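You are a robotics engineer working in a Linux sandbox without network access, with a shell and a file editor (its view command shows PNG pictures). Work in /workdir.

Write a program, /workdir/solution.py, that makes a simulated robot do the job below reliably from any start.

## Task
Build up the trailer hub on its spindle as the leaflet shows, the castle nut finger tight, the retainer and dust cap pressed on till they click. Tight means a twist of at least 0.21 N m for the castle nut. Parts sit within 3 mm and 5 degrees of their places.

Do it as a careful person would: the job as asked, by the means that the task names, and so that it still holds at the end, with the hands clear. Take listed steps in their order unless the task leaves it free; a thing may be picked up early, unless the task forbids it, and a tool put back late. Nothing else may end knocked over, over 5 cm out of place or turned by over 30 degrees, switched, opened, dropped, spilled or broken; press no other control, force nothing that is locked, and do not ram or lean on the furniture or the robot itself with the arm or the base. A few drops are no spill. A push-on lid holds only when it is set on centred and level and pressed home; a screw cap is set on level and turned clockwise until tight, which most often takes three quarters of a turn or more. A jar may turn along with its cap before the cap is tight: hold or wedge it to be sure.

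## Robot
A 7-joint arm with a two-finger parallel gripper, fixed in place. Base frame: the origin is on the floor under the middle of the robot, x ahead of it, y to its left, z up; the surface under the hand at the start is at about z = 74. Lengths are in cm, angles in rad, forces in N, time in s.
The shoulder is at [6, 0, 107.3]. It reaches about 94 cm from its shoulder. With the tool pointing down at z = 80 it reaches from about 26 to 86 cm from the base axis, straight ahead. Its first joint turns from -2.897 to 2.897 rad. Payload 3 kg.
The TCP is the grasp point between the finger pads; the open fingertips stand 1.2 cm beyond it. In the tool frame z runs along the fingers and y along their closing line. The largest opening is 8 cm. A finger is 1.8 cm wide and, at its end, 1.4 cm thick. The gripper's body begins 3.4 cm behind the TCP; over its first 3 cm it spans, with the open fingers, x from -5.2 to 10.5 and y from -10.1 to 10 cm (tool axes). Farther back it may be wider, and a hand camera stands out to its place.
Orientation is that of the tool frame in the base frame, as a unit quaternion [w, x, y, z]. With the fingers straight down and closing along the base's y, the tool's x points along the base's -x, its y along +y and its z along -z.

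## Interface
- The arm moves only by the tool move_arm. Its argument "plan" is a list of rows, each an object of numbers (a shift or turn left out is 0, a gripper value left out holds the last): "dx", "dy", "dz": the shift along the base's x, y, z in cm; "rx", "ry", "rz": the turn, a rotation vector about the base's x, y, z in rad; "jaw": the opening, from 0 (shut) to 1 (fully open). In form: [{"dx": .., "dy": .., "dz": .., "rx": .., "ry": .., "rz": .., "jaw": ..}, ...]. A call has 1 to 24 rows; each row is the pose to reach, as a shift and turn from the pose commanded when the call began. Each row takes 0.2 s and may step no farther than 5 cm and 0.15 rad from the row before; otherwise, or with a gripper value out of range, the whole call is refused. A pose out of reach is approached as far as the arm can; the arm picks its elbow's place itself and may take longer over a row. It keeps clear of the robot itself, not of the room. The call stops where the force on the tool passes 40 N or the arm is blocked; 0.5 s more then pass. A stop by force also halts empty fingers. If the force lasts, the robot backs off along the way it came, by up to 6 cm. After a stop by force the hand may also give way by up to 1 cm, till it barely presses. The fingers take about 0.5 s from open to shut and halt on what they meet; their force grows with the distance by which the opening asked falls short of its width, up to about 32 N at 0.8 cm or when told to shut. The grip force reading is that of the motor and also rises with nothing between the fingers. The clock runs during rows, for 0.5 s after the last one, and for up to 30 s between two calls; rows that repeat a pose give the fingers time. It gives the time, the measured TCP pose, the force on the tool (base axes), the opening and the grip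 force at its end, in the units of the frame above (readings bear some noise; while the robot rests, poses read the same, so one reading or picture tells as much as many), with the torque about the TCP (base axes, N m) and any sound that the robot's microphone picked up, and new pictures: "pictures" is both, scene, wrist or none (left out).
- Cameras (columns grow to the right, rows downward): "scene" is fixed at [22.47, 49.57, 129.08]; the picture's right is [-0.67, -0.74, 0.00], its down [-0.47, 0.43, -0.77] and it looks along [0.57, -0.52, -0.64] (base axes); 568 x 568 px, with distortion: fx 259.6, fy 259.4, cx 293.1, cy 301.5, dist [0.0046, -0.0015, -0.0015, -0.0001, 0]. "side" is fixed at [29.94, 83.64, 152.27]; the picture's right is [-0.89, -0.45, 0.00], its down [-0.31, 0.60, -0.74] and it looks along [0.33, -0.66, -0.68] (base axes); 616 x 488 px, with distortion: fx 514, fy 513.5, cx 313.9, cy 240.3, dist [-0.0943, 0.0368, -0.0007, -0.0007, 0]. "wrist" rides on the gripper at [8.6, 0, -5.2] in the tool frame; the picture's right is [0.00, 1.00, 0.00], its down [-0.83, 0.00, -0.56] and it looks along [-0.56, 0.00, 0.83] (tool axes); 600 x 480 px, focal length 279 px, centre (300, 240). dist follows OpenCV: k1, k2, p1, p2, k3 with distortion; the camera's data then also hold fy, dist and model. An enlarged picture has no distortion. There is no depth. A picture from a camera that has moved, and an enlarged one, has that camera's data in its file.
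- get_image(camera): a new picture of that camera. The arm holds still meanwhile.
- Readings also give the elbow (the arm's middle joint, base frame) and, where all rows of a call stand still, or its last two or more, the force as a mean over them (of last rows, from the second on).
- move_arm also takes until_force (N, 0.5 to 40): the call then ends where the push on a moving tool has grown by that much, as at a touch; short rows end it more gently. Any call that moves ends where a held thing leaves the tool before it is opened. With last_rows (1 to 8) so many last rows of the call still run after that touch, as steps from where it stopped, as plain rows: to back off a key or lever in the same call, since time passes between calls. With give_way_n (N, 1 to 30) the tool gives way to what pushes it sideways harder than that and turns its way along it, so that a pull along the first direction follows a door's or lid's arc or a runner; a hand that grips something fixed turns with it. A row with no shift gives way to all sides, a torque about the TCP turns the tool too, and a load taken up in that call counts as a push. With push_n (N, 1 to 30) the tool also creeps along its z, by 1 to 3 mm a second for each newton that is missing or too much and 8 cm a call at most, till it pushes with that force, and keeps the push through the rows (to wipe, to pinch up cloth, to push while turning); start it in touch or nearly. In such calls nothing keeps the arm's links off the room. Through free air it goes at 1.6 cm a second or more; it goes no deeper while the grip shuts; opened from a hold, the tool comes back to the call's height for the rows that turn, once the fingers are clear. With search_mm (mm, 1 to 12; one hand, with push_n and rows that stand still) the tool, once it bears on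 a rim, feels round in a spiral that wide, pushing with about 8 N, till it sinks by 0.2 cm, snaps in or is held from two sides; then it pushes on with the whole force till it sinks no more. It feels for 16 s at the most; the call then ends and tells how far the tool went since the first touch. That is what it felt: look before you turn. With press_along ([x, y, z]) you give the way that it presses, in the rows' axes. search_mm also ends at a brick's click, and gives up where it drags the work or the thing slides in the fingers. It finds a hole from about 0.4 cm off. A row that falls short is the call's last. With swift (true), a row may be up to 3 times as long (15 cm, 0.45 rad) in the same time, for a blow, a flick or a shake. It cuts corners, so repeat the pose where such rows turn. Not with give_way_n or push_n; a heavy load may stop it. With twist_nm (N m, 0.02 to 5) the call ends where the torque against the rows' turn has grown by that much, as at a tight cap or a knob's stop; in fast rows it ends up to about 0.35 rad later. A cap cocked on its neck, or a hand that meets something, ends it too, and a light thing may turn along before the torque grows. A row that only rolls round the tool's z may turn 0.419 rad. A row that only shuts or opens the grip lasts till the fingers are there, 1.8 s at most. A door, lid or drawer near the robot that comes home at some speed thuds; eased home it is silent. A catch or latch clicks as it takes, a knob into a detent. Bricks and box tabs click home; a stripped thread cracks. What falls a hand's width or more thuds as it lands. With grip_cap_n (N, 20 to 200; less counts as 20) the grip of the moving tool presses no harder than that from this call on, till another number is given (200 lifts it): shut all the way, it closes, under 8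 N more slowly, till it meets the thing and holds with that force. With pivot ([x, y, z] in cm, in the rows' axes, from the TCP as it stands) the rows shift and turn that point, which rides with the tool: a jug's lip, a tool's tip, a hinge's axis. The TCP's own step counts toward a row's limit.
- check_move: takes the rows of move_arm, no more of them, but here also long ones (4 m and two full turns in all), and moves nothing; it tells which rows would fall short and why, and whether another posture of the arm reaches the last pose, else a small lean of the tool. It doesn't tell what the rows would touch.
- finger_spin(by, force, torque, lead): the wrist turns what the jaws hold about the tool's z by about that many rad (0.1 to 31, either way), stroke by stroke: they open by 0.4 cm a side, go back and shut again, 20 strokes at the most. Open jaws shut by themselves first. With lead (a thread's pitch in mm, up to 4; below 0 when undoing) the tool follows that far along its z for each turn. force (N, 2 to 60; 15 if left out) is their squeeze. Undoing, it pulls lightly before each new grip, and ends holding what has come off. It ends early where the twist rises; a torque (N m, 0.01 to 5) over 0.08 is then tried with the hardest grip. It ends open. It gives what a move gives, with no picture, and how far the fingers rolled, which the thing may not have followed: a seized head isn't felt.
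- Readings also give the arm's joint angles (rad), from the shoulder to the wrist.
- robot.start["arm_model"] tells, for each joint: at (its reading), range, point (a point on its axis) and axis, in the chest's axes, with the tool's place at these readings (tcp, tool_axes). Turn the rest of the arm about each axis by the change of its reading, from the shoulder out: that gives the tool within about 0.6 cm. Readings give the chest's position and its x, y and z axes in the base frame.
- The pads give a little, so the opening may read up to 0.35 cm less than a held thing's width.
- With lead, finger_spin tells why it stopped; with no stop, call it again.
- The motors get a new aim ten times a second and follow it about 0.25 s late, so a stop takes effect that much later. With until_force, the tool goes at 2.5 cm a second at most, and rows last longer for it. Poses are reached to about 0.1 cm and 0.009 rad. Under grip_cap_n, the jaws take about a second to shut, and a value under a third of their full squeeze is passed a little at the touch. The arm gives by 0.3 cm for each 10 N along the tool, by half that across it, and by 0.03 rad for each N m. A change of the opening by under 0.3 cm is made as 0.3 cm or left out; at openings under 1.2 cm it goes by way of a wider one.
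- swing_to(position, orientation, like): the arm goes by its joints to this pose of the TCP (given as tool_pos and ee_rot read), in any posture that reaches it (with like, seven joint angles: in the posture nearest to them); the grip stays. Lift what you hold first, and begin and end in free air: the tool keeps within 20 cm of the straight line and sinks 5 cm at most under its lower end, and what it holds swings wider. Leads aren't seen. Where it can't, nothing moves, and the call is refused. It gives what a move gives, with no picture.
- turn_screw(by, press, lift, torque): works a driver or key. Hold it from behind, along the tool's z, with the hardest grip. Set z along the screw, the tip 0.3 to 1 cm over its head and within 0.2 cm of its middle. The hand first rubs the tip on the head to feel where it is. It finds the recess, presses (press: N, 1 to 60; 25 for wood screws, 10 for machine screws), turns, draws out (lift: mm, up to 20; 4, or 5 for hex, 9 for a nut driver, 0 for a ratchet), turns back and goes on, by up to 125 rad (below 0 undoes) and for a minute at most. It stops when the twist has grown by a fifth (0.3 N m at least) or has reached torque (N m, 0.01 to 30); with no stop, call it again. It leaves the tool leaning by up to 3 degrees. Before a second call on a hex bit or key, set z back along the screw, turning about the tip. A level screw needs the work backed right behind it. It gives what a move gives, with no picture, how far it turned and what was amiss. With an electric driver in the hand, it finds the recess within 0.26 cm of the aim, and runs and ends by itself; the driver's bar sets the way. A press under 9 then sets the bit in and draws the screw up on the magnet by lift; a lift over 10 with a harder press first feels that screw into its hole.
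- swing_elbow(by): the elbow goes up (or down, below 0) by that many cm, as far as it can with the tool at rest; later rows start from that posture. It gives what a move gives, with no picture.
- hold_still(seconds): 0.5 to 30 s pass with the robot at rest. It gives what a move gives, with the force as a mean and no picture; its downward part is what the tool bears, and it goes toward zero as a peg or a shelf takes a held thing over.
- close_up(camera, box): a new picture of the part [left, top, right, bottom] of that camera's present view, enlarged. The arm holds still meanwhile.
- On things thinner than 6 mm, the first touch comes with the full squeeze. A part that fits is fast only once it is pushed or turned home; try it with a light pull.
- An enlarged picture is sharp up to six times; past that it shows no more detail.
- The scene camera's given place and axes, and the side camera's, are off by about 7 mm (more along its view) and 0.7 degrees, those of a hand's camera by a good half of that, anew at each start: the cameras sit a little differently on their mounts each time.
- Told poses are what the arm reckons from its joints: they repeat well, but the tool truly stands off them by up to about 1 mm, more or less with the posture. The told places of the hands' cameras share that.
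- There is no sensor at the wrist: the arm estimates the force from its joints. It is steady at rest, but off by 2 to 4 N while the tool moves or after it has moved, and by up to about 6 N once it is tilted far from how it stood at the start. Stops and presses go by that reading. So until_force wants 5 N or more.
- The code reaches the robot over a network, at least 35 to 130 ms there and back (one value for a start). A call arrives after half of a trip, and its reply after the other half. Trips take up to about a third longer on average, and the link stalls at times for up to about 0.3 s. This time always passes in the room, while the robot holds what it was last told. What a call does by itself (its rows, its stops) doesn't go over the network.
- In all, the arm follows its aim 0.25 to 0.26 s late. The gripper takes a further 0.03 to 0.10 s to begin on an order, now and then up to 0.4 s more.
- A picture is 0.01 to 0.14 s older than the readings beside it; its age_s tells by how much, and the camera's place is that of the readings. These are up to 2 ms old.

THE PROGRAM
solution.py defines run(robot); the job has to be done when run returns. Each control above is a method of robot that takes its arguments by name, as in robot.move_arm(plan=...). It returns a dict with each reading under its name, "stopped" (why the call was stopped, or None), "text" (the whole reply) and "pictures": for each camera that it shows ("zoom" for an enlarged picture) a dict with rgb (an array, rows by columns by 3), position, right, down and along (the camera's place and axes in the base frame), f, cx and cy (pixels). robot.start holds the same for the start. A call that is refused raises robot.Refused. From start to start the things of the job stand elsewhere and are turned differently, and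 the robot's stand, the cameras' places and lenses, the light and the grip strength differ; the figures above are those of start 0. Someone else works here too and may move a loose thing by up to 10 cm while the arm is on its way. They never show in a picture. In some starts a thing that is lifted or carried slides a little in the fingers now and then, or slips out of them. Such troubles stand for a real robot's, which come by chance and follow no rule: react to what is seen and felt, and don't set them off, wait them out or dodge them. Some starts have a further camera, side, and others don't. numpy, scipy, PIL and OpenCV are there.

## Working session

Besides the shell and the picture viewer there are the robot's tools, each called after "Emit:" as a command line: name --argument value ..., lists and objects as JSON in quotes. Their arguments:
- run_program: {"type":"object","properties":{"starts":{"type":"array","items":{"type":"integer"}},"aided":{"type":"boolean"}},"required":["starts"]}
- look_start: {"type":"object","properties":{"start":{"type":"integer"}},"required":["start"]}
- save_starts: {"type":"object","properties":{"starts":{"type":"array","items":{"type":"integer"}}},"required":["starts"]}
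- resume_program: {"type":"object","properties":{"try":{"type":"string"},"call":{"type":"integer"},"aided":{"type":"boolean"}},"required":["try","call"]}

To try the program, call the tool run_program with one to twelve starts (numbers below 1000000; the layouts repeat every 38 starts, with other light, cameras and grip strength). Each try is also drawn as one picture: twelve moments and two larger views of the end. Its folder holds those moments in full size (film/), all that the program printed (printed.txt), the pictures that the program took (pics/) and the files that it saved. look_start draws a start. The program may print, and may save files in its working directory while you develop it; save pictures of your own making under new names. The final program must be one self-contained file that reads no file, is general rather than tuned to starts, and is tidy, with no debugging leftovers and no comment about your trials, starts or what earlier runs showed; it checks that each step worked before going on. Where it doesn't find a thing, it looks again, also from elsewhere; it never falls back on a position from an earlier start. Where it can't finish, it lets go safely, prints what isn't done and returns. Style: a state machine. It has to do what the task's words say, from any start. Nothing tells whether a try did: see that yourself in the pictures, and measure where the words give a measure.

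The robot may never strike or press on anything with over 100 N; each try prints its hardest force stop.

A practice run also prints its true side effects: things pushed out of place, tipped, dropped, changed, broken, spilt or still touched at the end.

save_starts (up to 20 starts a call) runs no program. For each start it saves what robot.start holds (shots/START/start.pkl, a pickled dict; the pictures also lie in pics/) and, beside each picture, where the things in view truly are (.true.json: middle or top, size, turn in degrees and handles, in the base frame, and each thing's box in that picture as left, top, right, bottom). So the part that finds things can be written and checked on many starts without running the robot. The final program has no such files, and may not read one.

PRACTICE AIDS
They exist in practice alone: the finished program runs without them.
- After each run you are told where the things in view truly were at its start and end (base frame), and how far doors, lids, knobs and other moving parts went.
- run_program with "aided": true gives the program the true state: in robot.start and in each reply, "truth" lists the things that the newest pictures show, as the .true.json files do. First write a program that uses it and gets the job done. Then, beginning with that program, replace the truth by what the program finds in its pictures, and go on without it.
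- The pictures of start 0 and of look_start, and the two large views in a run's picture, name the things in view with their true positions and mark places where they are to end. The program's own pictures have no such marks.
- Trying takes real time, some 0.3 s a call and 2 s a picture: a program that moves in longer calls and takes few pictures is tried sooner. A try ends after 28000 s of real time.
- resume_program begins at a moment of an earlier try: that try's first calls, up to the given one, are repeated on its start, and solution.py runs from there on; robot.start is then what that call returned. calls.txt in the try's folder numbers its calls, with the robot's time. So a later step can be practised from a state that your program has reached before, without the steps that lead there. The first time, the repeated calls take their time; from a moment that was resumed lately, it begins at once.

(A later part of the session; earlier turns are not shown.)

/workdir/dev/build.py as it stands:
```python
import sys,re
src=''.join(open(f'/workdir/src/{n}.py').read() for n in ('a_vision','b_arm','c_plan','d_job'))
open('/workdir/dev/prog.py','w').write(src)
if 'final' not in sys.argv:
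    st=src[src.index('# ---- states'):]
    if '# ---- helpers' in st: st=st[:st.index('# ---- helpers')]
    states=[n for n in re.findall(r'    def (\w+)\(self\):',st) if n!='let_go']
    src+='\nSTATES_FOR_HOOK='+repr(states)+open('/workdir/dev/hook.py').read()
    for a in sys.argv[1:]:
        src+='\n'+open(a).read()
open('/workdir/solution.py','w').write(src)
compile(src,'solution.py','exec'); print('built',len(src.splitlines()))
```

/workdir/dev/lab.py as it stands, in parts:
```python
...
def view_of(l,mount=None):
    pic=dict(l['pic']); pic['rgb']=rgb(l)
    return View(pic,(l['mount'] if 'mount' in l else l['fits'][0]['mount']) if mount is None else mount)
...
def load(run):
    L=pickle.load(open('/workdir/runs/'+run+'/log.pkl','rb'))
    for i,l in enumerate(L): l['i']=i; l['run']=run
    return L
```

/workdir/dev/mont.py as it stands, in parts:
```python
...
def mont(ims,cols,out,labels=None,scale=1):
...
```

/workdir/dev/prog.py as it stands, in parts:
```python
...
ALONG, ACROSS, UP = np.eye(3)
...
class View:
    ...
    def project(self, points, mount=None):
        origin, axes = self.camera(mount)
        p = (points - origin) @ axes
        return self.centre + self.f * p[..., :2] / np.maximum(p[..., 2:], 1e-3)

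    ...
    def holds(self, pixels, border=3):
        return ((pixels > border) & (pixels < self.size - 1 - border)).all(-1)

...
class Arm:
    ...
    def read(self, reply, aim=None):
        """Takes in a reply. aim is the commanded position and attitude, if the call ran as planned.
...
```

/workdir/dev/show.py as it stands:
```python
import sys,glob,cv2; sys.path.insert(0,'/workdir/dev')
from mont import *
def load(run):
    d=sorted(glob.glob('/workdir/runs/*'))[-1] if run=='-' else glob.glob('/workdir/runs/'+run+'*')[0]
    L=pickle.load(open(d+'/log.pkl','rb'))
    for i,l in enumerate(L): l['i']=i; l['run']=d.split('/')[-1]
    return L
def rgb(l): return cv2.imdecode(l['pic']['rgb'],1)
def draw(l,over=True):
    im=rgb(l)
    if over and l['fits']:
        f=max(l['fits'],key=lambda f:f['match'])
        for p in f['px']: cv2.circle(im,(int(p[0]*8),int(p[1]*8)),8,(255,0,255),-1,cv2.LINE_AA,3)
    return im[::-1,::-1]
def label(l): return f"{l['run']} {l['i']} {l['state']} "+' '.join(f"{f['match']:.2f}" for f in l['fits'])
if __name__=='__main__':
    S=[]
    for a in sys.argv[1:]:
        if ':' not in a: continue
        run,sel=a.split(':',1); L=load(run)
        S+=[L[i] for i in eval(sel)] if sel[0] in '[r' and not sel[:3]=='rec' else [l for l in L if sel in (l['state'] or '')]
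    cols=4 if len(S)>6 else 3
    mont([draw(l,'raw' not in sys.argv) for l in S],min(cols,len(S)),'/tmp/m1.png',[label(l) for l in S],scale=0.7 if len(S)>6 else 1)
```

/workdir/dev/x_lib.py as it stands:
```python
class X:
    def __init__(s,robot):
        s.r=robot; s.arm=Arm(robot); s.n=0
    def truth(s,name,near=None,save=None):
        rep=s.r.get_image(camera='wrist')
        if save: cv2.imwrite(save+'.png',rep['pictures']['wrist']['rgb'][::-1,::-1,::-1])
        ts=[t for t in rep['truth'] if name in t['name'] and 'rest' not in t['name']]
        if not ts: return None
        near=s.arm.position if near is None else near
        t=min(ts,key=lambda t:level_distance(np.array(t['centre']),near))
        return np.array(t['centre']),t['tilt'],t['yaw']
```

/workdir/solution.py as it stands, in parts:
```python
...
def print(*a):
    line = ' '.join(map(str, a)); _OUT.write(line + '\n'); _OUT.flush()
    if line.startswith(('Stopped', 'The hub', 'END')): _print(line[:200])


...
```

```bash
cd /workdir && sed -n '350,360p' runs/042_start43/calls.txt; python dev/build.py final >/dev/null; cat dev/prog.py dev/x_lib.py > solution.py; cat >> solution.py <<'EOF'

def run(robot):
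    x=X(robot); a=x.arm
    def say(tag,r): print(tag,r['tool_pos'],'F',r['force'],'T',r['wrist_torque'],'op',r['opening'],'g',r['gripper_force'],r.get('heard'),r['stopped'],x.truth('cap',save=tag))
    say('a_start',robot.start)
    for k,o in enumerate((5.0,5.4,6.0)):
        say(f'b_open{k}',robot.move_arm(plan=[{'jaw':o/8}]))
    say('c_shut',robot.move_arm(plan=[{'jaw':0}]))
    say('d_open',robot.move_arm(plan=[{'jaw':7/8}]))
EOF
```

```text
350 675.7 s move_arm
351 675.8 s close_up
352 677.7 s move_arm
353 681.3 s move_arm
354 683.5 s move_arm
355 685.7 s move_arm
356 687.9 s move_arm
357 689.3 s move_arm
358 690.2 s move_arm
359 691.0 s move_arm
360 692.3 s move_arm
```

Emit:
resume_program --try "042_start43" --call 356 --aided true

```text
start 43: the program ran to its end; ended at 696 s after 11 calls; force stops 0; side effects: hub cap is still touched; picture: runs/046_start43/film.png
truly, at the start (base frame, cm): grease seal middle [57.5, 43.0, 74.4], turned -35.0 degrees; taper bearing middle [74.3, 48.7, 74.7], turned 77.0 degrees; wheel hub middle [72.7, 35.6, 78.0], turned 163.0 degrees; taper bearing middle [47.2, 4.4, 74.8], turned 101.0 degrees; spindle washer middle [56.7, -8.6, 75.7], turned 71.0 degrees; castle nut middle [60.9, -19.3, 74.9], turned 131.0 degrees; nut retainer middle [80.3, 10.0, 74.5], turned 47.0 degrees; dust cap middle [48.6, 19.0, 75.6], turned -47.0 degrees; washer rest middle [56.7, -8.6, 74.8], turned -19.0 degrees
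truly, at the end (base frame, cm): grease seal middle [63.0, 20.0, 78.2], turned -58.0 degrees; taper bearing middle [63.0, 20.0, 79.5], turned 135.0 degrees; wheel hub middle [62.9, 20.0, 82.4], turned 109.0 degrees; taper bearing middle [63.0, 20.0, 85.0], turned 115.0 degrees; spindle washer middle [62.9, 20.1, 85.9], turned 111.0 degrees; castle nut middle [63.0, 20.0, 86.9], turned 159.0 degrees; nut retainer middle [63.0, 20.0, 88.0], turned -87.0 degrees; dust cap middle [62.9, 20.0, 87.4], turned -52.0 degrees; washer rest middle [56.7, -8.6, 74.8], turned -19.0 degrees; leaflet middle [95.4, 11.1, 87.3], turned -87.0 degrees
a_start [62.85, 19.85, 88.08] F [-0.1, -0.3, 28.5] T [-0.15, 0.12, -0.07] op 4.64 g 40.2 snap None (array([63. , 20. , 87.4]), 0, -52.0)
b_open0 [62.9, 19.71, 88.07] F [3.1, -3.0, -1.0] T [0.01, 0.18, -0.07] op 5.02 g 0.0 None None (array([62.9, 20. , 87.4]), 0, -52.0)
b_open1 [62.96, 19.56, 88.05] F [2.9, -6.4, 0.2] T [0.04, 0.16, -0.1] op 5.34 g 0.1 None None (array([62.9, 20. , 87.4]), 0, -52.0)
b_open2 [63.04, 19.31, 88.05] F [3.7, -6.7, 0.2] T [0.18, 0.14, -0.07] op 5.92 g 0.0 None None (array([62.9, 20. , 87.4]), 0, -52.0)
c_shut [62.85, 19.88, 88.09] F [-0.1, 3.5, 0.1] T [0.23, 0.13, -0.17] op 4.64 g 41.1 None None (array([63. , 20. , 87.4]), 0, -52.0)
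d_open [63.17, 18.94, 88.02] F [7.8, -19.3, -0.4] T [0.22, 0.13, -0.13] op 6.73 g 0.1 None None (array([62.9, 20. , 87.4]), 0, -52.0)
```

```bash
cd /workdir && cat dev/prog.py dev/x_lib.py > solution.py; cat >> solution.py <<'EOF'

def run(robot):
    x=X(robot); a=x.arm
    def say(tag,r): print(tag,r['tool_pos'],'F',r['force'],'T',r['wrist_torque'],'op',r['opening'],r.get('heard') or '',(r['stopped'] or '')[:30],x.truth('cap')[0])
    say('open',a.read(robot.move_arm(plan=[{'jaw':5.4/8}])))
    r=robot.close_up(camera='wrist',box=[180,260,420,452]); cv2.imwrite('c1.png',r['pictures']['zoom']['rgb'][::-1,::-1,::-1])
    ax=a.axes
    def rows(v=np.zeros(3),rz=0.0,n=4): return [dict(dx=float(v[0]*k/n),dy=float(v[1]*k/n),dz=float(v[2]*k/n),rz=rz*k/n) for k in range(1,n+1)]
    for tag,v,rz in (('x+',0.5*ax[:,0],0),('x-',-1.0*ax[:,0],0),('x0',0.5*ax[:,0],0),('down',-0.3*UP,0),('up',0.3*UP,0),('roll+',0*UP,0.3),('roll-',0*UP,-0.6),('roll0',0*UP,0.3),('up',0.3*UP,0),('up',0.3*UP,0),('up',0.3*UP,0)):
        say(tag,robot.move_arm(plan=rows(v,rz)))
    r=robot.close_up(camera='wrist',box=[180,260,420,452]); cv2.imwrite('c2.png',r['pictures']['zoom']['rgb'][::-1,::-1,::-1])
EOF
```

```text
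(no output)
```

Emit:
resume_program --try "042_start43" --call 356 --aided true

```text
start 43: the program ran to its end; ended at 707 s after 26 calls; force stops 1, the hardest at 40 N; side effects: none; picture: runs/047_start43/film.png
truly, at the start (base frame, cm): grease seal middle [57.5, 43.0, 74.4], turned -35.0 degrees; taper bearing middle [74.3, 48.7, 74.7], turned 77.0 degrees; wheel hub middle [72.7, 35.6, 78.0], turned 163.0 degrees; taper bearing middle [47.2, 4.4, 74.8], turned 101.0 degrees; spindle washer middle [56.7, -8.6, 75.7], turned 71.0 degrees; castle nut middle [60.9, -19.3, 74.9], turned 131.0 degrees; nut retainer middle [80.3, 10.0, 74.5], turned 47.0 degrees; dust cap middle [48.6, 19.0, 75.6], turned -47.0 degrees; washer rest middle [56.7, -8.6, 74.8], turned -19.0 degrees
truly, at the end (base frame, cm): wheel hub middle [63.0, 20.0, 82.4], turned 110.0 degrees; dust cap middle [62.9, 20.0, 87.4], turned -47.0 degrees; washer rest middle [56.7, -8.6, 74.8], turned -19.0 degrees; leaflet middle [95.4, 11.1, 87.3], turned -87.0 degrees
open [62.97, 19.56, 88.04] F [3.6, -6.5, 0.5] T [0.08, 0.12, -0.17] op 5.37   [62.9 20.  87.4]
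x+ [62.94, 19.58, 88.0] F [18.3, -2.4, 21.9] T [0.58, 0.52, -0.09] op 5.37   [62.9 20.  87.4]
x- [62.94, 19.57, 87.99] F [-11.8, -12.0, 28.9] T [0.79, 0.35, -0.15] op 5.39   [62.9 20.  87.4]
x0 [62.96, 19.58, 88.0] F [1.7, -6.6, 25.9] T [0.66, 0.44, -0.12] op 5.39   [62.9 20.  87.4]
down [62.96, 19.59, 87.99] F [-0.5, -7.2, 31.7] T [0.79, 0.52, -0.1] op 5.39   [62.9 20.  87.4]
up [62.96, 19.59, 88.0] F [1.6, -6.6, 26.1] T [0.67, 0.42, -0.1] op 5.39   [62.9 20.  87.4]
roll+ [62.85, 19.72, 87.47] F [2.1, -3.2, 1.3] T [0.18, 0.23, -0.08] op 5.45  stopped in row 4: the force on [62.9 20.  87.4]
roll- [62.89, 19.77, 87.47] F [2.7, -2.5, 2.2] T [0.29, 0.13, -0.12] op 5.45   [62.9 20.  87.4]
roll0 [62.89, 19.74, 87.47] F [0.7, -3.1, -0.3] T [0.27, 0.02, -0.13] op 5.45   [62.9 20.  87.4]
up [62.82, 19.75, 87.72] F [0.6, -1.2, -0.3] T [0.16, 0.05, -0.17] op 5.45   [62.9 20.  87.4]
up [62.85, 19.75, 87.99] F [0.2, -1.9, -0.4] T [0.12, -0.02, -0.21] op 5.45   [62.9 20.  87.4]
up [62.84, 19.75, 88.32] F [-0.4, -1.5, -0.2] T [0.12, 0.02, -0.25] op 5.45   [62.9 20.  87.4]
```

```bash
cd /workdir && python - <<'EOF'
import cv2,numpy as np
cv2.imwrite('/tmp/m1.png',np.hstack([cv2.imread(f'/workdir/runs/047_start43/c{k}.png') for k in (1,2)]))
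EOF
```

```text
(no output)
```

View /tmp/m1.png

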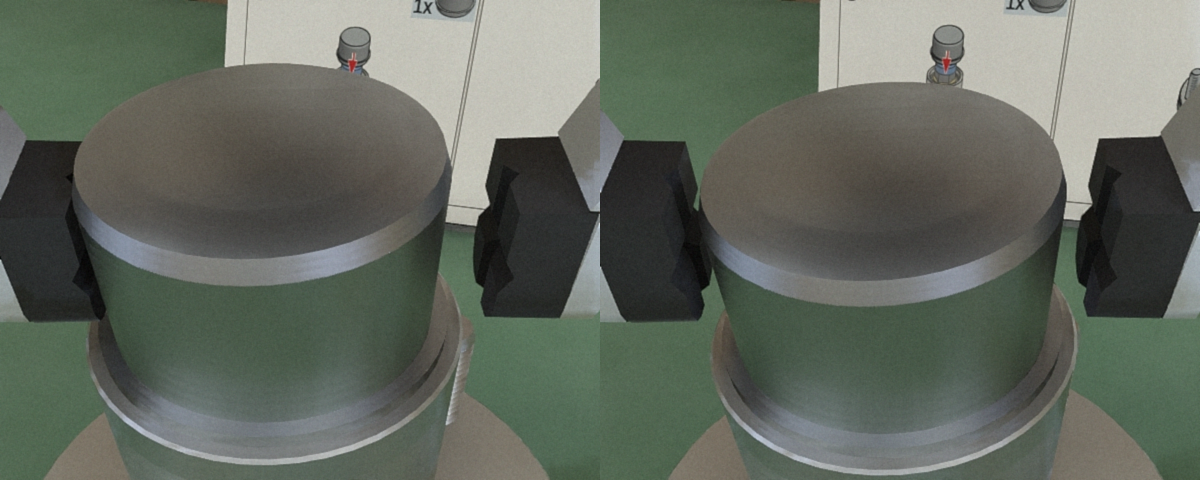

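```bash
cd /workdir && cat > dev/x_cling.py <<'EOF'

def run(robot):
    x=X(robot); a=x.arm
    def say(tag,r): print(tag,r['tool_pos'],'F',r['force'],'op',r['opening'],r.get('heard') or '',(r['stopped'] or '')[:30],*(x.truth(NAME) or [None]))
    def rows(v=np.zeros(3),r=np.zeros(3),n=4): return [dict(zip(('dx','dy','dz','rx','ry','rz'),map(float,np.r_[v,r]*k/n))) for k in range(1,n+1)]
    def mv(tag,v=np.zeros(3),r=np.zeros(3),n=4,**k): say(tag,robot.move_arm(plan=rows(v,r,n),**k))
    def jaw(o): say('jaw',robot.move_arm(plan=[{'jaw':o/8}]))
    ax=a.axes
    script(robot,say,mv,jaw,ax)
EOF
cat dev/prog.py dev/x_lib.py dev/x_cling.py > solution.py; cat >> solution.py <<'EOF'
NAME='cap'
def script(robot,say,mv,jaw,ax):
    say('relax',robot.move_arm(plan=[{}]*4,push_n=1,give_way_n=3))
    jaw(5.4)
    mv('up',0.1*UP)
    mv('roll+',r=0.3*UP)
    mv('roll-',r=-0.6*UP,n=6)
    mv('roll0',r=0.3*UP)
    mv('pitch+',r=0.1*ax[:,1])
    mv('pitch-',r=-0.2*ax[:,1])
    mv('pitch0',r=0.1*ax[:,1])
    jaw(6.4)
EOF
grep -n "" runs/027_start38/calls.txt | wc -l; for k in 028 031 034 037; do head -c 300 runs/${k}_start38/printed.txt; echo; wc -l runs/${k}_start38/calls.txt; done; grep -n "release\|wheel hub" runs/027_start38/dev.txt | head -12 | cut -c1-160
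```

```text
91
time: 132.0
tool_pos: [68.04, 25.0, 85.1]
ee_rot: [0.0, -0.193, 0.981, -0.01]
force: [-0.4, 0.5, -5.2]
wrist_torque: [-0.28, -0.02, -0.02]
opening: 5.63
gripper_force: 42.1
joint angles: [0.302, 0.644, 0.094, 1.73, -0.108, 0.777, 0.068]
elbow: [30.2, 8.31, 127.6]
joints allow a turn about the tool's
92 runs/028_start38/calls.txt
shut 5.63 42.1 (np.float64(0.94), array([ 0.02,  0.02, -0.02]))
shut 5.63 42.1 (np.float64(0.89), array([-0.  , -0.01, -0.03]))
shut 5.63 41.8 (np.float64(0.72), array([-0.01, -0.06, -0.02]))
lifted 5.63 (np.float64(1.0), array([ 0.09, -0.03, -0.05]))
lifted 5.63 (np.float64(0.89), array([-0.01,  0.
138 runs/031_start38/calls.txt
0.7 35:5.6:0.0 37:5.63:0.0 41:5.67:0.0 44:5.69:0.0 46:5.69:0.0 49:5.67:0.0 52:5.63:0.0
0 59:5.63:0.0 61:5.67:0.0 64:5.69:1.0

140 runs/034_start38/calls.txt
-0.5 80.31 -16:0 -13:0.1 -12:0.1 -10:0 -9:0 -5:0.1 -3:0 -3:0 3:0 4:0 6:0 9:0 11:0 12:0 15:0 17:0 19:0
-0.4 80.4 -14:0 -12:0 -10:0 -8:0 -7:0 -4:0.1 -2:0 4:0.1 2:0 4:0 7:0 9:0 11:0 14:0.1 16:0 18:0 20:0.1
-0.6 80.25 -13:0.1 -10:0 -9:0 -8:0 -6:0 -3:0 -1:0.1 0:0 6:0 7:0 10:0 11:0 14:0 15:0 18:0 20:0 22:
489 runs/037_start38/calls.txtgrep: runs/027_start38/dev.txt: No such file or directory
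```

Emit:
resume_program --try "042_start43" --call 356 --aided true

```text
start 43: the program ran to its end; ended at 703 s after 20 calls; force stops 0; side effects: none; picture: runs/048_start43/film.png
truly, at the start (base frame, cm): grease seal middle [57.5, 43.0, 74.4], turned -35.0 degrees; taper bearing middle [74.3, 48.7, 74.7], turned 77.0 degrees; wheel hub middle [72.7, 35.6, 78.0], turned 163.0 degrees; taper bearing middle [47.2, 4.4, 74.8], turned 101.0 degrees; spindle washer middle [56.7, -8.6, 75.7], turned 71.0 degrees; castle nut middle [60.9, -19.3, 74.9], turned 131.0 degrees; nut retainer middle [80.3, 10.0, 74.5], turned 47.0 degrees; dust cap middle [48.6, 19.0, 75.6], turned -47.0 degrees; washer rest middle [56.7, -8.6, 74.8], turned -19.0 degrees
truly, at the end (base frame, cm): wheel hub middle [62.9, 20.0, 82.4], turned 109.0 degrees; dust cap middle [62.9, 20.0, 87.4], turned -46.0 degrees; washer rest middle [56.7, -8.6, 74.8], turned -19.0 degrees; leaflet middle [95.4, 11.1, 87.3], turned -87.0 degrees
relax [62.84, 19.84, 88.08] F [3.7, 0.3, 2.0] op 4.64   [63.  20.  87.4] 0 -52.0
jaw [62.94, 19.55, 88.05] F [6.8, -6.1, 1.9] op 5.37   [62.9 20.  87.4] 0 -52.0
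up [62.94, 19.55, 88.05] F [5.3, -5.8, 0.9] op 5.37   [62.9 20.  87.4] 0 -52.0
roll+ [62.73, 19.84, 88.11] F [1.3, -1.9, -0.5] op 5.45   [62.9 20.  87.4] 0 -46.0
roll- [62.76, 19.89, 88.02] F [1.0, -0.9, -0.1] op 5.45   [62.9 20.  87.4] 0 -46.0
roll0 [62.74, 19.9, 88.02] F [0.6, -0.7, -0.4] op 5.45   [62.9 20.  87.4] 0 -46.0
pitch+ [62.72, 19.8, 88.03] F [-0.8, -0.9, -0.1] op 5.45   [62.9 20.  87.4] 0 -46.0
pitch- [62.73, 19.79, 88.14] F [0.4, -1.7, -0.7] op 5.45   [62.9 20.  87.4] 0 -46.0
pitch0 [62.73, 19.82, 88.09] F [0.5, -0.7, -0.6] op 5.45   [62.9 20.  87.4] 0 -46.0
jaw [62.7, 19.85, 88.11] F [0.3, -0.6, -0.5] op 6.44   [62.9 20.  87.4] 0 -46.0
```

```bash
cd /workdir && grep -n " 13[0-4]\.[0-9] s" runs/027_start38/calls.txt; cat dev/prog.py dev/x_lib.py dev/x_cling.py > solution.py; cat >> solution.py <<'EOF'
NAME='hub'
def script(robot,say,mv,jaw,ax):
    say('start',robot.start)
    jaw(6.4)
    mv('roll+',r=0.3*UP)
    mv('roll-',r=-0.6*UP,n=6)
    mv('roll0',r=0.3*UP)
    mv('pitch+',r=0.1*ax[:,1])
    mv('pitch-',r=-0.2*ax[:,1])
    mv('pitch0',r=0.1*ax[:,1])
    jaw(7.4)
EOF
```

```text
87:87 132.0 s move_arm
88:88 132.9 s move_arm
89:89 134.1 s move_arm
```

Emit:
resume_program --try "027_start38" --call 87 --aided true

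```text
start 38: the program ran to its end; ended at 144 s after 17 calls; force stops 0; side effects: hub body is still touched; picture: runs/049_start38/film.png
truly, at the start (base frame, cm): grease seal middle [65.9, 40.1, 74.4], turned -76.0 degrees; taper bearing middle [54.8, 38.3, 74.7], turned -135.0 degrees; wheel hub middle [78.3, 21.4, 78.0], turned 174.0 degrees; taper bearing middle [53.0, 20.4, 74.8], turned 64.0 degrees; spindle washer middle [68.8, 8.3, 75.7], turned 73.0 degrees; castle nut middle [72.1, 47.2, 74.9], turned 79.0 degrees; nut retainer middle [51.6, 10.5, 74.5], turned 12.0 degrees; dust cap middle [79.3, 34.3, 75.6], turned 13.0 degrees
truly, at the end (base frame, cm): grease seal middle [68.0, 25.0, 78.2], turned -119.0 degrees; taper bearing middle [68.0, 25.0, 79.5], turned -152.0 degrees; wheel hub middle [68.0, 24.9, 82.4], turned 165.0 degrees; taper bearing middle [53.0, 20.4, 74.8], turned 64.0 degrees; spindle washer middle [68.8, 8.3, 75.7], turned 73.0 degrees; castle nut middle [72.1, 47.2, 74.9], turned 79.0 degrees; nut retainer middle [51.6, 10.5, 74.5], turned 12.0 degrees; dust cap middle [79.3, 34.3, 75.6], turned 13.0 degrees; washer rest middle [68.8, 8.3, 74.8], turned -17.0 degrees; leaflet middle [100.6, 30.0, 87.3], turned -90.0 degrees
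start [68.04, 25.0, 85.1] F [-0.4, 0.5, -5.2] op 5.63  stopped in row 20: the force o [68.  25.  82.4] 0 165.0
jaw [67.93, 25.2, 85.06] F [-3.9, 3.5, -2.8] op 6.39   [68.  24.9 82.4] 1 165.0
roll+ [67.84, 25.21, 85.06] F [-2.6, 2.0, -2.6] op 6.39   [68.1 24.9 82.4] 1 -178.0
roll- [67.98, 25.23, 85.1] F [-1.2, 4.2, -3.3] op 6.37   [68.  24.9 82.4] 1 148.0
roll0 [67.94, 25.2, 85.1] F [-3.9, 3.7, -3.4] op 6.37   [68.  24.9 82.4] 1 165.0
pitch+ [68.1, 25.36, 85.21] F [2.3, 5.4, -5.1] op 6.37   [68.1 25.  82.5] 3 165.0
pitch- [67.74, 25.24, 85.19] F [2.1, 5.8, -1.3] op 6.37   [67.9 25.  82.5] 3 165.0
pitch0 [67.96, 25.21, 85.1] F [-2.5, 3.6, -3.1] op 6.39   [68.  24.9 82.4] 1 165.0
jaw [67.79, 25.66, 85.08] F [-2.8, 8.1, -1.8] op 7.33   [68.  24.9 82.4] 1 165.0
```

```bash
cd /workdir && cat dev/prog.py dev/x_lib.py dev/x_cling.py > solution.py; cat >> solution.py <<'EOF'
NAME='hub'
def script(robot,say,mv,jaw,ax):
    jaw(6.6)
    mv('x+',0.8*ax[:,0])
    mv('x-',-1.6*ax[:,0])
    mv('x0',0.8*ax[:,0])
    mv('x++',1.4*ax[:,0])
    mv('x--',-2.8*ax[:,0])
    mv('x0',1.4*ax[:,0])
    mv('down',-0.8*UP)
    mv('up',0.8*UP)
    jaw(7.6)
EOF
```

```text
(no output)
```

Emit:
resume_program --try "027_start38" --call 87 --aided true

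```text
start 38: the program ran to its end; ended at 146 s after 20 calls; force stops 2, the hardest at 45 N; side effects: hub body is still touched; picture: runs/050_start38/film.png
truly, at the start (base frame, cm): grease seal middle [65.9, 40.1, 74.4], turned -76.0 degrees; taper bearing middle [54.8, 38.3, 74.7], turned -135.0 degrees; wheel hub middle [78.3, 21.4, 78.0], turned 174.0 degrees; taper bearing middle [53.0, 20.4, 74.8], turned 64.0 degrees; spindle washer middle [68.8, 8.3, 75.7], turned 73.0 degrees; castle nut middle [72.1, 47.2, 74.9], turned 79.0 degrees; nut retainer middle [51.6, 10.5, 74.5], turned 12.0 degrees; dust cap middle [79.3, 34.3, 75.6], turned 13.0 degrees
truly, at the end (base frame, cm): grease seal middle [68.0, 25.0, 78.2], turned -119.0 degrees; taper bearing middle [68.0, 25.0, 79.5], turned -157.0 degrees; wheel hub middle [68.0, 24.9, 82.4], turned 165.0 degrees; taper bearing middle [53.0, 20.4, 74.8], turned 64.0 degrees; spindle washer middle [68.8, 8.3, 75.7], turned 73.0 degrees; castle nut middle [72.1, 47.2, 74.9], turned 79.0 degrees; nut retainer middle [51.6, 10.5, 74.5], turned 12.0 degrees; dust cap middle [79.3, 34.3, 75.6], turned 13.0 degrees; washer rest middle [68.8, 8.3, 74.8], turned -17.0 degrees; leaflet middle [100.6, 30.0, 87.3], turned -90.0 degrees
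jaw [67.92, 25.28, 85.07] F [-3.7, 4.6, -3.2] op 6.57   [68.  24.9 82.4] 1 165.0
x+ [67.75, 25.3, 85.07] F [17.7, 13.7, -8.8] op 6.55   [67.9 24.9 82.4] 1 165.0
x- [68.02, 25.4, 85.08] F [-24.2, -3.7, 3.0] op 6.57   [68.1 25.  82.4] 1 165.0
x0 [67.93, 25.3, 85.04] F [-2.1, 3.9, -3.3] op 6.59   [68.1 24.9 82.4] 1 165.0
x++ [67.74, 25.31, 85.05] F [2.7, 2.9, -5.8] op 6.62  stopped in row 4: the force on [67.9 24.9 82.4] 1 165.0
x-- [68.02, 25.46, 85.06] F [-2.0, 0.3, -1.3] op 6.62  stopped in row 3: the force on [68.1 25.  82.4] 1 165.0
x0 [67.7, 25.35, 85.1] F [33.2, 14.2, -9.8] op 6.62   [67.9 25.  82.4] 1 165.0
down [67.68, 25.36, 85.07] F [24.8, 11.9, 3.0] op 6.61   [67.9 25.  82.4] 1 165.0
up [67.68, 25.36, 85.08] F [30.7, 14.5, -9.7] op 6.61   [67.9 25.  82.4] 1 165.0
jaw [67.62, 25.73, 85.05] F [0.2, 6.6, -1.7] op 7.54   [68.  24.9 82.4] 1 165.0
```

```bash
cd /workdir && sed -i "s/'F',r\['force'\],'op'/'F',r['force'],'T',r['wrist_torque'],'op'/" dev/x_cling.py; cat dev/prog.py dev/x_lib.py dev/x_cling.py > solution.py; cat >> solution.py <<'EOF'
NAME='hub'
def script(robot,say,mv,jaw,ax):
    jaw(6.6)
    for k,name in ((1,'pitch'),(0,'peel')):
        mv(name+'+',r=0.2*ax[:,k],n=6)
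        mv(name+'-',r=-0.4*ax[:,k],n=12)
        mv(name+'0',r=0.2*ax[:,k],n=6)
    say('swift',robot.move_arm(plan=[{'rz':0.45*s} for s in (1,0,1,0,-1,0,-1,0)],swift=True))
    jaw(0)
    say('spin',robot.finger_spin(by=1.0,force=5))
    jaw(7.6)
EOF
```

```text
(no output)
```

Emit:
resume_program --try "027_start38" --call 87 --aided true

```text
start 38: the program ran to its end; ended at 179 s after 22 calls; force stops 1, the hardest at 52 N; side effects: hub body is still touched; picture: runs/051_start38/film.png
truly, at the start (base frame, cm): grease seal middle [65.9, 40.1, 74.4], turned -76.0 degrees; taper bearing middle [54.8, 38.3, 74.7], turned -135.0 degrees; wheel hub middle [78.3, 21.4, 78.0], turned 174.0 degrees; taper bearing middle [53.0, 20.4, 74.8], turned 64.0 degrees; spindle washer middle [68.8, 8.3, 75.7], turned 73.0 degrees; castle nut middle [72.1, 47.2, 74.9], turned 79.0 degrees; nut retainer middle [51.6, 10.5, 74.5], turned 12.0 degrees; dust cap middle [79.3, 34.3, 75.6], turned 13.0 degrees
truly, at the end (base frame, cm): grease seal middle [68.0, 25.0, 78.3], turned -146.0 degrees; taper bearing middle [68.0, 25.0, 79.6], turned 101.0 degrees; wheel hub middle [67.8, 25.0, 82.6], turned 56.0 degrees; taper bearing middle [53.0, 20.4, 74.8], turned 64.0 degrees; spindle washer middle [68.8, 8.3, 75.7], turned 73.0 degrees; castle nut middle [72.1, 47.2, 74.9], turned 79.0 degrees; nut retainer middle [51.6, 10.5, 74.5], turned 12.0 degrees; dust cap middle [79.3, 34.3, 75.6], turned 13.0 degrees; washer rest middle [68.8, 8.3, 74.8], turned -17.0 degrees; leaflet middle [100.6, 30.0, 87.3], turned -90.0 degrees
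jaw [67.92, 25.28, 85.07] F [-3.7, 4.6, -3.2] T [0.0, -0.06, 0.03] op 6.57   [68.  24.9 82.4] 1 165.0
pitch+ [68.02, 25.47, 85.17] F [0.7, 2.5, -3.1] T [-0.18, -0.11, -0.4] op 6.62  stopped in row 6: the force on [68.  25.  82.5] 1 165.0
pitch- [67.75, 25.45, 85.19] F [0.1, 0.8, -8.4] T [-0.06, 0.17, -0.12] op 6.62  stopped in row 11: the arm was [67.9 25.  82.4] 2 164.0
pitch0 [68.05, 25.52, 85.42] F [11.3, 1.9, -7.8] T [0.6, -1.85, -0.07] op 6.64   [68.  25.  82.7] 3 164.0
peel+ [67.97, 25.59, 85.14] F [8.6, 1.8, -14.3] T [3.1, -1.28, 0.14] op 6.64   [68.  25.1 82.8] 3 164.0
peel- [68.03, 25.4, 85.6] F [5.8, -0.4, -7.8] T [-3.18, -3.78, -0.68] op 6.66   [68.  25.  82.8] 4 164.0
peel0 [68.03, 25.55, 85.52] F [9.5, 3.6, -4.1] T [0.68, -1.7, 0.11] op 6.62   [68.  25.1 82.8] 4 164.0
swift [68.02, 25.58, 85.54] F [10.7, 3.7, -3.4] T [0.46, -1.81, -0.13] op 6.64   [68.  25.  82.9] 4 164.0
jaw [68.18, 25.16, 85.56] F [10.8, -3.4, 0.2] T [0.13, -1.43, -0.19] op 5.63   [68.  25.1 82.8] 4 164.0
spin [68.14, 24.97, 85.18] F [-0.6, 1.4, -1.4] T [0.11, -0.2, -0.02] op 5.63  the arm has no room for the st [68.1 25.1 82.4] 2 56.0
jaw [68.74, 24.96, 85.23] F [15.4, 2.3, -4.7] T [0.25, -0.54, -0.03] op 7.45   [67.8 25.  82.6] 1 56.0
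```

```bash
cd /workdir && for k in 029 030 031 032 033 034 035 036 037; do echo "== $k"; head -c 700 runs/${k}_start38/printed.txt | cut -c1-260; done; sed -n '/^def run(robot)/,$p' runs/037_start38/solution.py | tail -40; grep -h "carry wheel hub\|set_down wheel hub" runs/04*/dev.txt | grep -o "op [0-9.]*" | tr '\n' ' '
```

```text
== 029
open 6.0 (array([68. , 24.9, 82.4]), 1, 165.0) [67.99, 25.03, 85.07] 6.01 0.1 [-2.0, 3.1, -0.8] [-0.16, -0.1, 0.05]
open 6.4 (array([68. , 24.9, 82.4]), 1, 165.0) [67.96, 25.2, 85.05] 6.35 0.1 [-1.3, 3.5, -0.7] [0.1, -0.01, -0.11]
open 7.0 (array([68. , 24.9, 82.4]), 1, 165.0) [67.84, 25.45, 85.07] 6.91 0.0 [-3.0, 5.3, -1.2] [0.03, -0.06, -0.14]
open 8.0 (array([68. , 24.9, 82.4]), 1, 165.0) [67.67, 25.87, 85.05] 7.87 0.0 [-2.8, 8.2, -0.6] [-0.08, -0.05, -0.04]
shut (array([68. , 25.1, 82.4]), 0, 165.0) [67.99, 25.11, 85.08] 5.63 42.1 [2.3, -5.4, -1.1] [-0.48, -0.12, -0.08]
6.4 (array([68. , 24.9, 82.4]), 1, 165.0) [67.95, 25.16, 85.07] 6.35 0.0 [-2.7, 5.7, -1.4] [0.16, 0.13, -0.08]
up .5 (a
== 030
open (array([68. , 24.9, 82.4]), 1, 165.0) [-0.01 -0.93 -0.03] 7.83 [-6.9, 12.6, -3.3] None
None
side 0 (array([68.1, 24.9, 82.4]), 1, 165.0) [ 0.02 -0.86 -0.04] 7.67 [-12.2, 25.3, -4.9] None
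stopped in row 4: the force on the tool passed its limit at 44 N (the readings are from after the stop); the commanded pose is now the measured one
side 0.3 (array([68.1, 24.9, 82.4]), 1, 165.0) [ 0.02 -0.75 -0.02] 7.45 [-2.4, 2.7, -1.8] None
None
side 0.6 (array([68.1, 24.9, 82.4]), 1, 166.0) [ 0.01 -0.62 -0.05] 7.22 [-10.2, 21.8, -3.0] None
stopped in row 6: the force on the tool passed its limit at 41 N (the readings are from after the stop); the commanded pose is now the measured one
side 0.9 (array
== 031
shut 5.63 42.1 (np.float64(0.94), array([ 0.02,  0.02, -0.02]))
shut 5.63 42.1 (np.float64(0.89), array([-0.  , -0.01, -0.03]))
shut 5.63 41.8 (np.float64(0.72), array([-0.01, -0.06, -0.02]))
lifted 5.63 (np.float64(1.0), array([ 0.09, -0.03, -0.05]))
lifted 5.63 (np.float64(0.89), array([-0.01,  0.04, -0.04]))
cap 20 5.63 17.2 (np.float64(0.94), array([-0.04, -0.03, -0.01]))
cap 25 5.63 25.8 (np.float64(0.94), array([-0.03, -0.02, -0.04]))
cap 30 5.63 25.3 (np.float64(0.94), array([-0.03,  0.03, -0.04]))
to 5.6 5.65 0.9 (np.float64(0.79), array([-0.06, -0.09, -0.03]))
to 5.4 5.63 17.8 (np.float64(0.86), array([-0.06, -0.03, -0.05]))
to 5.2 5.63 21.2 (np.float64(0.95), array([-0.06, -0.01, -
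== 032
cap20 5.65 16.8 116.7 0.8
== 033
42:5.69:0.9
== 034
0.7 35:5.6:0.0 37:5.63:0.0 41:5.67:0.0 44:5.69:0.0 46:5.69:0.0 49:5.67:0.0 52:5.63:0.0
0 59:5.63:0.0 61:5.67:0.0 64:5.69:1.0
== 035
[78.29 21.39 80.82]
0.5 81.3 61:5.65:0.0 64:5.69:0.0 69:5.71:0.1
-0.7 80.17 61:5.65:0.0 64:5.69:0.0 66:5.69:0.0
0.35 81.25 63:5.69:0.1 65:5.71:0.0 67:5.71:0.1
-0.5 80.3 60:5.65:0.0 62:5.69:0.0 66:5.63:0.0
-0.35 80.46 60:5.65:0.0 62:5.67:0.1 64:5.65:0.7
== 036
open (array([68. , 24.9, 82.4]), 1, 165.0) [-0.   -0.3  -0.03] 6.57 [-3.7, 4.6, -3.2]
x 0.5 (array([67.9, 24.9, 82.4]), 1, 165.0) [-0.14 -0.42 -0.01] 6.59 [8.9, 7.8, -6.0]
x -0.5 (array([68.1, 25. , 82.4]), 1, 165.0) [ 0.14 -0.38 -0.04] 6.59 [-8.7, -0.2, -1.3]
down (array([68.1, 25. , 82.4]), 1, 165.0) [ 0.05 -0.32 -0.07] 6.59 [-9.0, 1.0, 7.8]
open (array([68.1, 24.9, 82.4]), 1, 165.0) [ 0.08 -0.97 -0.04] 7.87 [-7.2, 9.5, 0.8]
up 2 (array([68.1, 24.9, 83.1]), 0, 165.0) [-0.   -0.9   0.76] 7.81 [-6.7, 14.1, -12.5]
== 037
-0.5 80.31 -16:0 -13:0.1 -12:0.1 -10:0 -9:0 -5:0.1 -3:0 -3:0 3:0 4:0 6:0 9:0 11:0 12:0 15:0 17:0 19:0
-0.4 80.4 -14:0 -12:0 -10:0 -8:0 -7:0 -4:0.1 -2:0 4:0.1 2:0 4:0 7:0 9:0 11:0 14:0.1 16:0 18:0 20:0.1
-0.6 80.25 -13:0.1 -10:0 -9:0 -8:0 -6:0 -3:0 -1:0.1 0:0 6:0 7:0 10:0 11:0 14:0 15:0 18:0 20:0 22:0
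0 80.83 -12:0.1 -9:0 -9:0 -6:0.1 -4:0 -2:0 2:0.2 3:0.1 4:0 4:0 4:0 4:0 5:0 -10:0 -6:0 -2:0 2:0
for _n in STATES_FOR_HOOK:
    _wrap(_n)


def run(robot):
    job = Job(_Spy(robot))
    try:
        job.run()
    finally:
        print('END t', _LAST.get('r', {}).get('time'), 'calls', _LAST.get('n'), 'pictures', len(_LOG), 'cpu', round(_tm.process_time()))
        _pk.dump(_LOG, open('log.pkl', 'wb'))

class X:
    def __init__(s,robot):
        s.r=robot; s.arm=Arm(robot); s.n=0
    def truth(s,name,near=None,save=None):
        rep=s.r.get_image(camera='wrist')
        if save: cv2.imwrite(save+'.png',rep['pictures']['wrist']['rgb'][::-1,::-1,::-1])
        ts=[t for t in rep['truth'] if name in t['name'] and 'rest' not in t['name']]
        if not ts: return None
        near=s.arm.position if near is None else near
        t=min(ts,key=lambda t:level_distance(np.array(t['centre']),near))
        return np.array(t['centre']),t['tilt'],t['yaw']

def run(robot):
    x=X(robot); a=x.arm
    p0=a.position.copy(); ax=axes_of(a.aim[3:])
    def stuck():
        h=x.truth('wheel hub')[0]; a.jaws(7.7); g=x.truth('wheel hub')[0]
        return float(np.linalg.norm(g-h).round(1))
    a.move(p0+2*UP); a.move(p0+2*UP,turn(np.radians(40)*UP)@ax)
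    for dz in (-0.5,-0.4,-0.6,0):
      out=[]
      for k in np.arange(36,70,2.1):
        a.move(p0+dz*UP,turn(np.radians(k)*UP)@ax,settle=1)
        a.jaws(0); t=x.truth('wheel hub'); rel=np.degrees(np.arctan2(a.axes[1,1],a.axes[0,1]))-t[2]
        op=a.opening; s=stuck(); out.append((round((rel+45)%90-45),s))
        if s>0.4: break
      _print(dz,a.position[2],' '.join(f'{r}:{s:g}' for r,s in out))
      if s>0.4: break
op 5.71 op 5.71 op 5.71 op 5.7 op 5.71 op 5.7 op 5.71 op 5.7 op 5.71 op 5.7 op 5.66 op 5.7 op 5.71 op 5.71 op 5.71 op 5.7 op 5.7 op 5.7 op 5.71 op 5.71 op 5.67 op 5.71 op 5.7 op 5.7 op 5.71 
```

```bash
cd /workdir && awk '/set_down wheel hub/{f=1} f' runs/042_start40/dev.txt | cut -c1-170 | head -24; cat > /tmp/a.py <<'EOF'
import sys; sys.path.insert(0,'/workdir/dev')
from lab import *
L=load('042_start40'); S=[]
for l in L:
    for t in l['truth'] or []:
        if 'hub' in t['name'] and t['tilt']>100:
            v=view_of(l)
            if v.holds(v.project(np.array(t['centre'])),60): S.append(l); T=t
print([l['i'] for l in S],T)
S=S[:8]
mont([draw(l,False) for l in S],4,'/tmp/m1.png',[label(l) for l in S],scale=0.75)
EOF
python /tmp/a.py
```

```text
[119] t=168.8 set_down wheel hub p [76.57 46.92 82.58] op 5.66 held [ 2.09 -0.02  5.95] [-0.33  0.01 -0.95]
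      121 move_arm {} p [67.35, 49.82, 96.05] F [0.6, -1.8, 0.4] op 0.36 {'row 3: the held thing left the tool', 'heard': 'thud'}
   !! Interrupted stopped in row 3: the held thing left the tool; the commanded pose is now the measured one
[121] t=171.8 recover wheel hub p [67.35 49.82 96.05] op 0.36 held [ 2.09 -0.02  5.95] [-0.33  0.01 -0.95]
[122] t=173.1 survey wheel hub p [67.39 49.78 96.07] op 8.0
    fit[40] HUB [80.85 39.81 74.  ] tilt 0.0 m 0.10 err [-1.45  0.91 -0.4 ] true tilt 120
    fit[41] HUB [90.59 18.18 74.  ] tilt 0.0 m 0.07 err [  8.29 -20.72  -0.4 ] true tilt 120
    fit[42] HUB [89.21 23.12 74.  ] tilt 0.0 m 0.06 err [  6.91 -15.78  -0.4 ] true tilt 120
    fit[43] HUB [84.72 40.64 74.  ] tilt 0.0 m 0.10 err [ 2.42  1.74 -0.4 ] true tilt 120
    fallen[43] HUB [81.01 39.66 74.87] tilt 18.5 m 0.11 err [-2.38  1.41  0.27] true tilt 120
    fit[44] HUB [90.58 18.19 74.  ] tilt 0.0 m 0.11 err [  8.28 -20.71  -0.4 ] true tilt 120
    fallen[44] HUB [88.82 18.87 74.48] tilt 8.1 m 0.19 err [  7.09 -20.06   0.04] true tilt 120
    fit[45] HUB [89.07 22.76 74.  ] tilt 0.0 m 0.04 err [  6.77 -16.14  -0.4 ] true tilt 120
    fallen[45] HUB [88.13 23.41 74.99] tilt 18.9 m 0.24 err [  5.2  -16.62   0.37] true tilt 120
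    fit[47] HUB [84.78 41.17 74.  ] tilt 0.0 m 0.11 err [ 2.48  2.27 -0.4 ] true tilt 120
    fit[48] HUB [86.84 16.6  74.  ] tilt 0.0 m 0.08 err [  4.54 -22.3   -0.4 ] true tilt 120
    fit[49] HUB [87.03 26.06 74.  ] tilt 0.0 m 0.09 err [  4.73 -12.84  -0.4 ] true tilt 120
    fit[50] HUB [84.82 41.2  74.  ] tilt 0.0 m 0.12 err [ 2.52  2.3  -0.4 ] true tilt 120
    fallen[50] HUB [84.17 41.93 74.53] tilt 7.9 m 0.18 err [1.9  2.47 0.09] true tilt 120
    fit[51] HUB [89.97 16.22 74.  ] tilt 0.0 m 0.06 err [  7.67 -22.68  -0.4 ] true tilt 120
    fallen[51] HUB [91.12 17.52 74.86] tilt 18.7 m 0.17 err [  8.16 -20.28   0.25] true tilt 120
    fit[52] HUB [87.31 25.98 74.  ] tilt 0.0 m 0.04 err [  5.01 -12.92  -0.4 ] true tilt 120
    fallen[52] HUB [88.66 22.43 74.52] tilt 9.2 m 0.20 err [  6.61 -17.06   0.07] true tilt 120
    fit[54] HUB [80.37 41.34 74.  ] tilt 0.0 m 0.19 err [-1.93  2.44 -0.4 ] true tilt 120
[39, 40, 43, 46, 47, 50, 53, 54, 57, 60, 61, 64, 67, 74, 82, 84, 86] {'name': 'wheel hub', 'centre': [82.3, 38.9, 78.4], 'size': [12.4, 12.4, 8.0], 'yaw': -139.0, 'tilt': 120, 'foot_top_z': [70.5, 86.4]}
```

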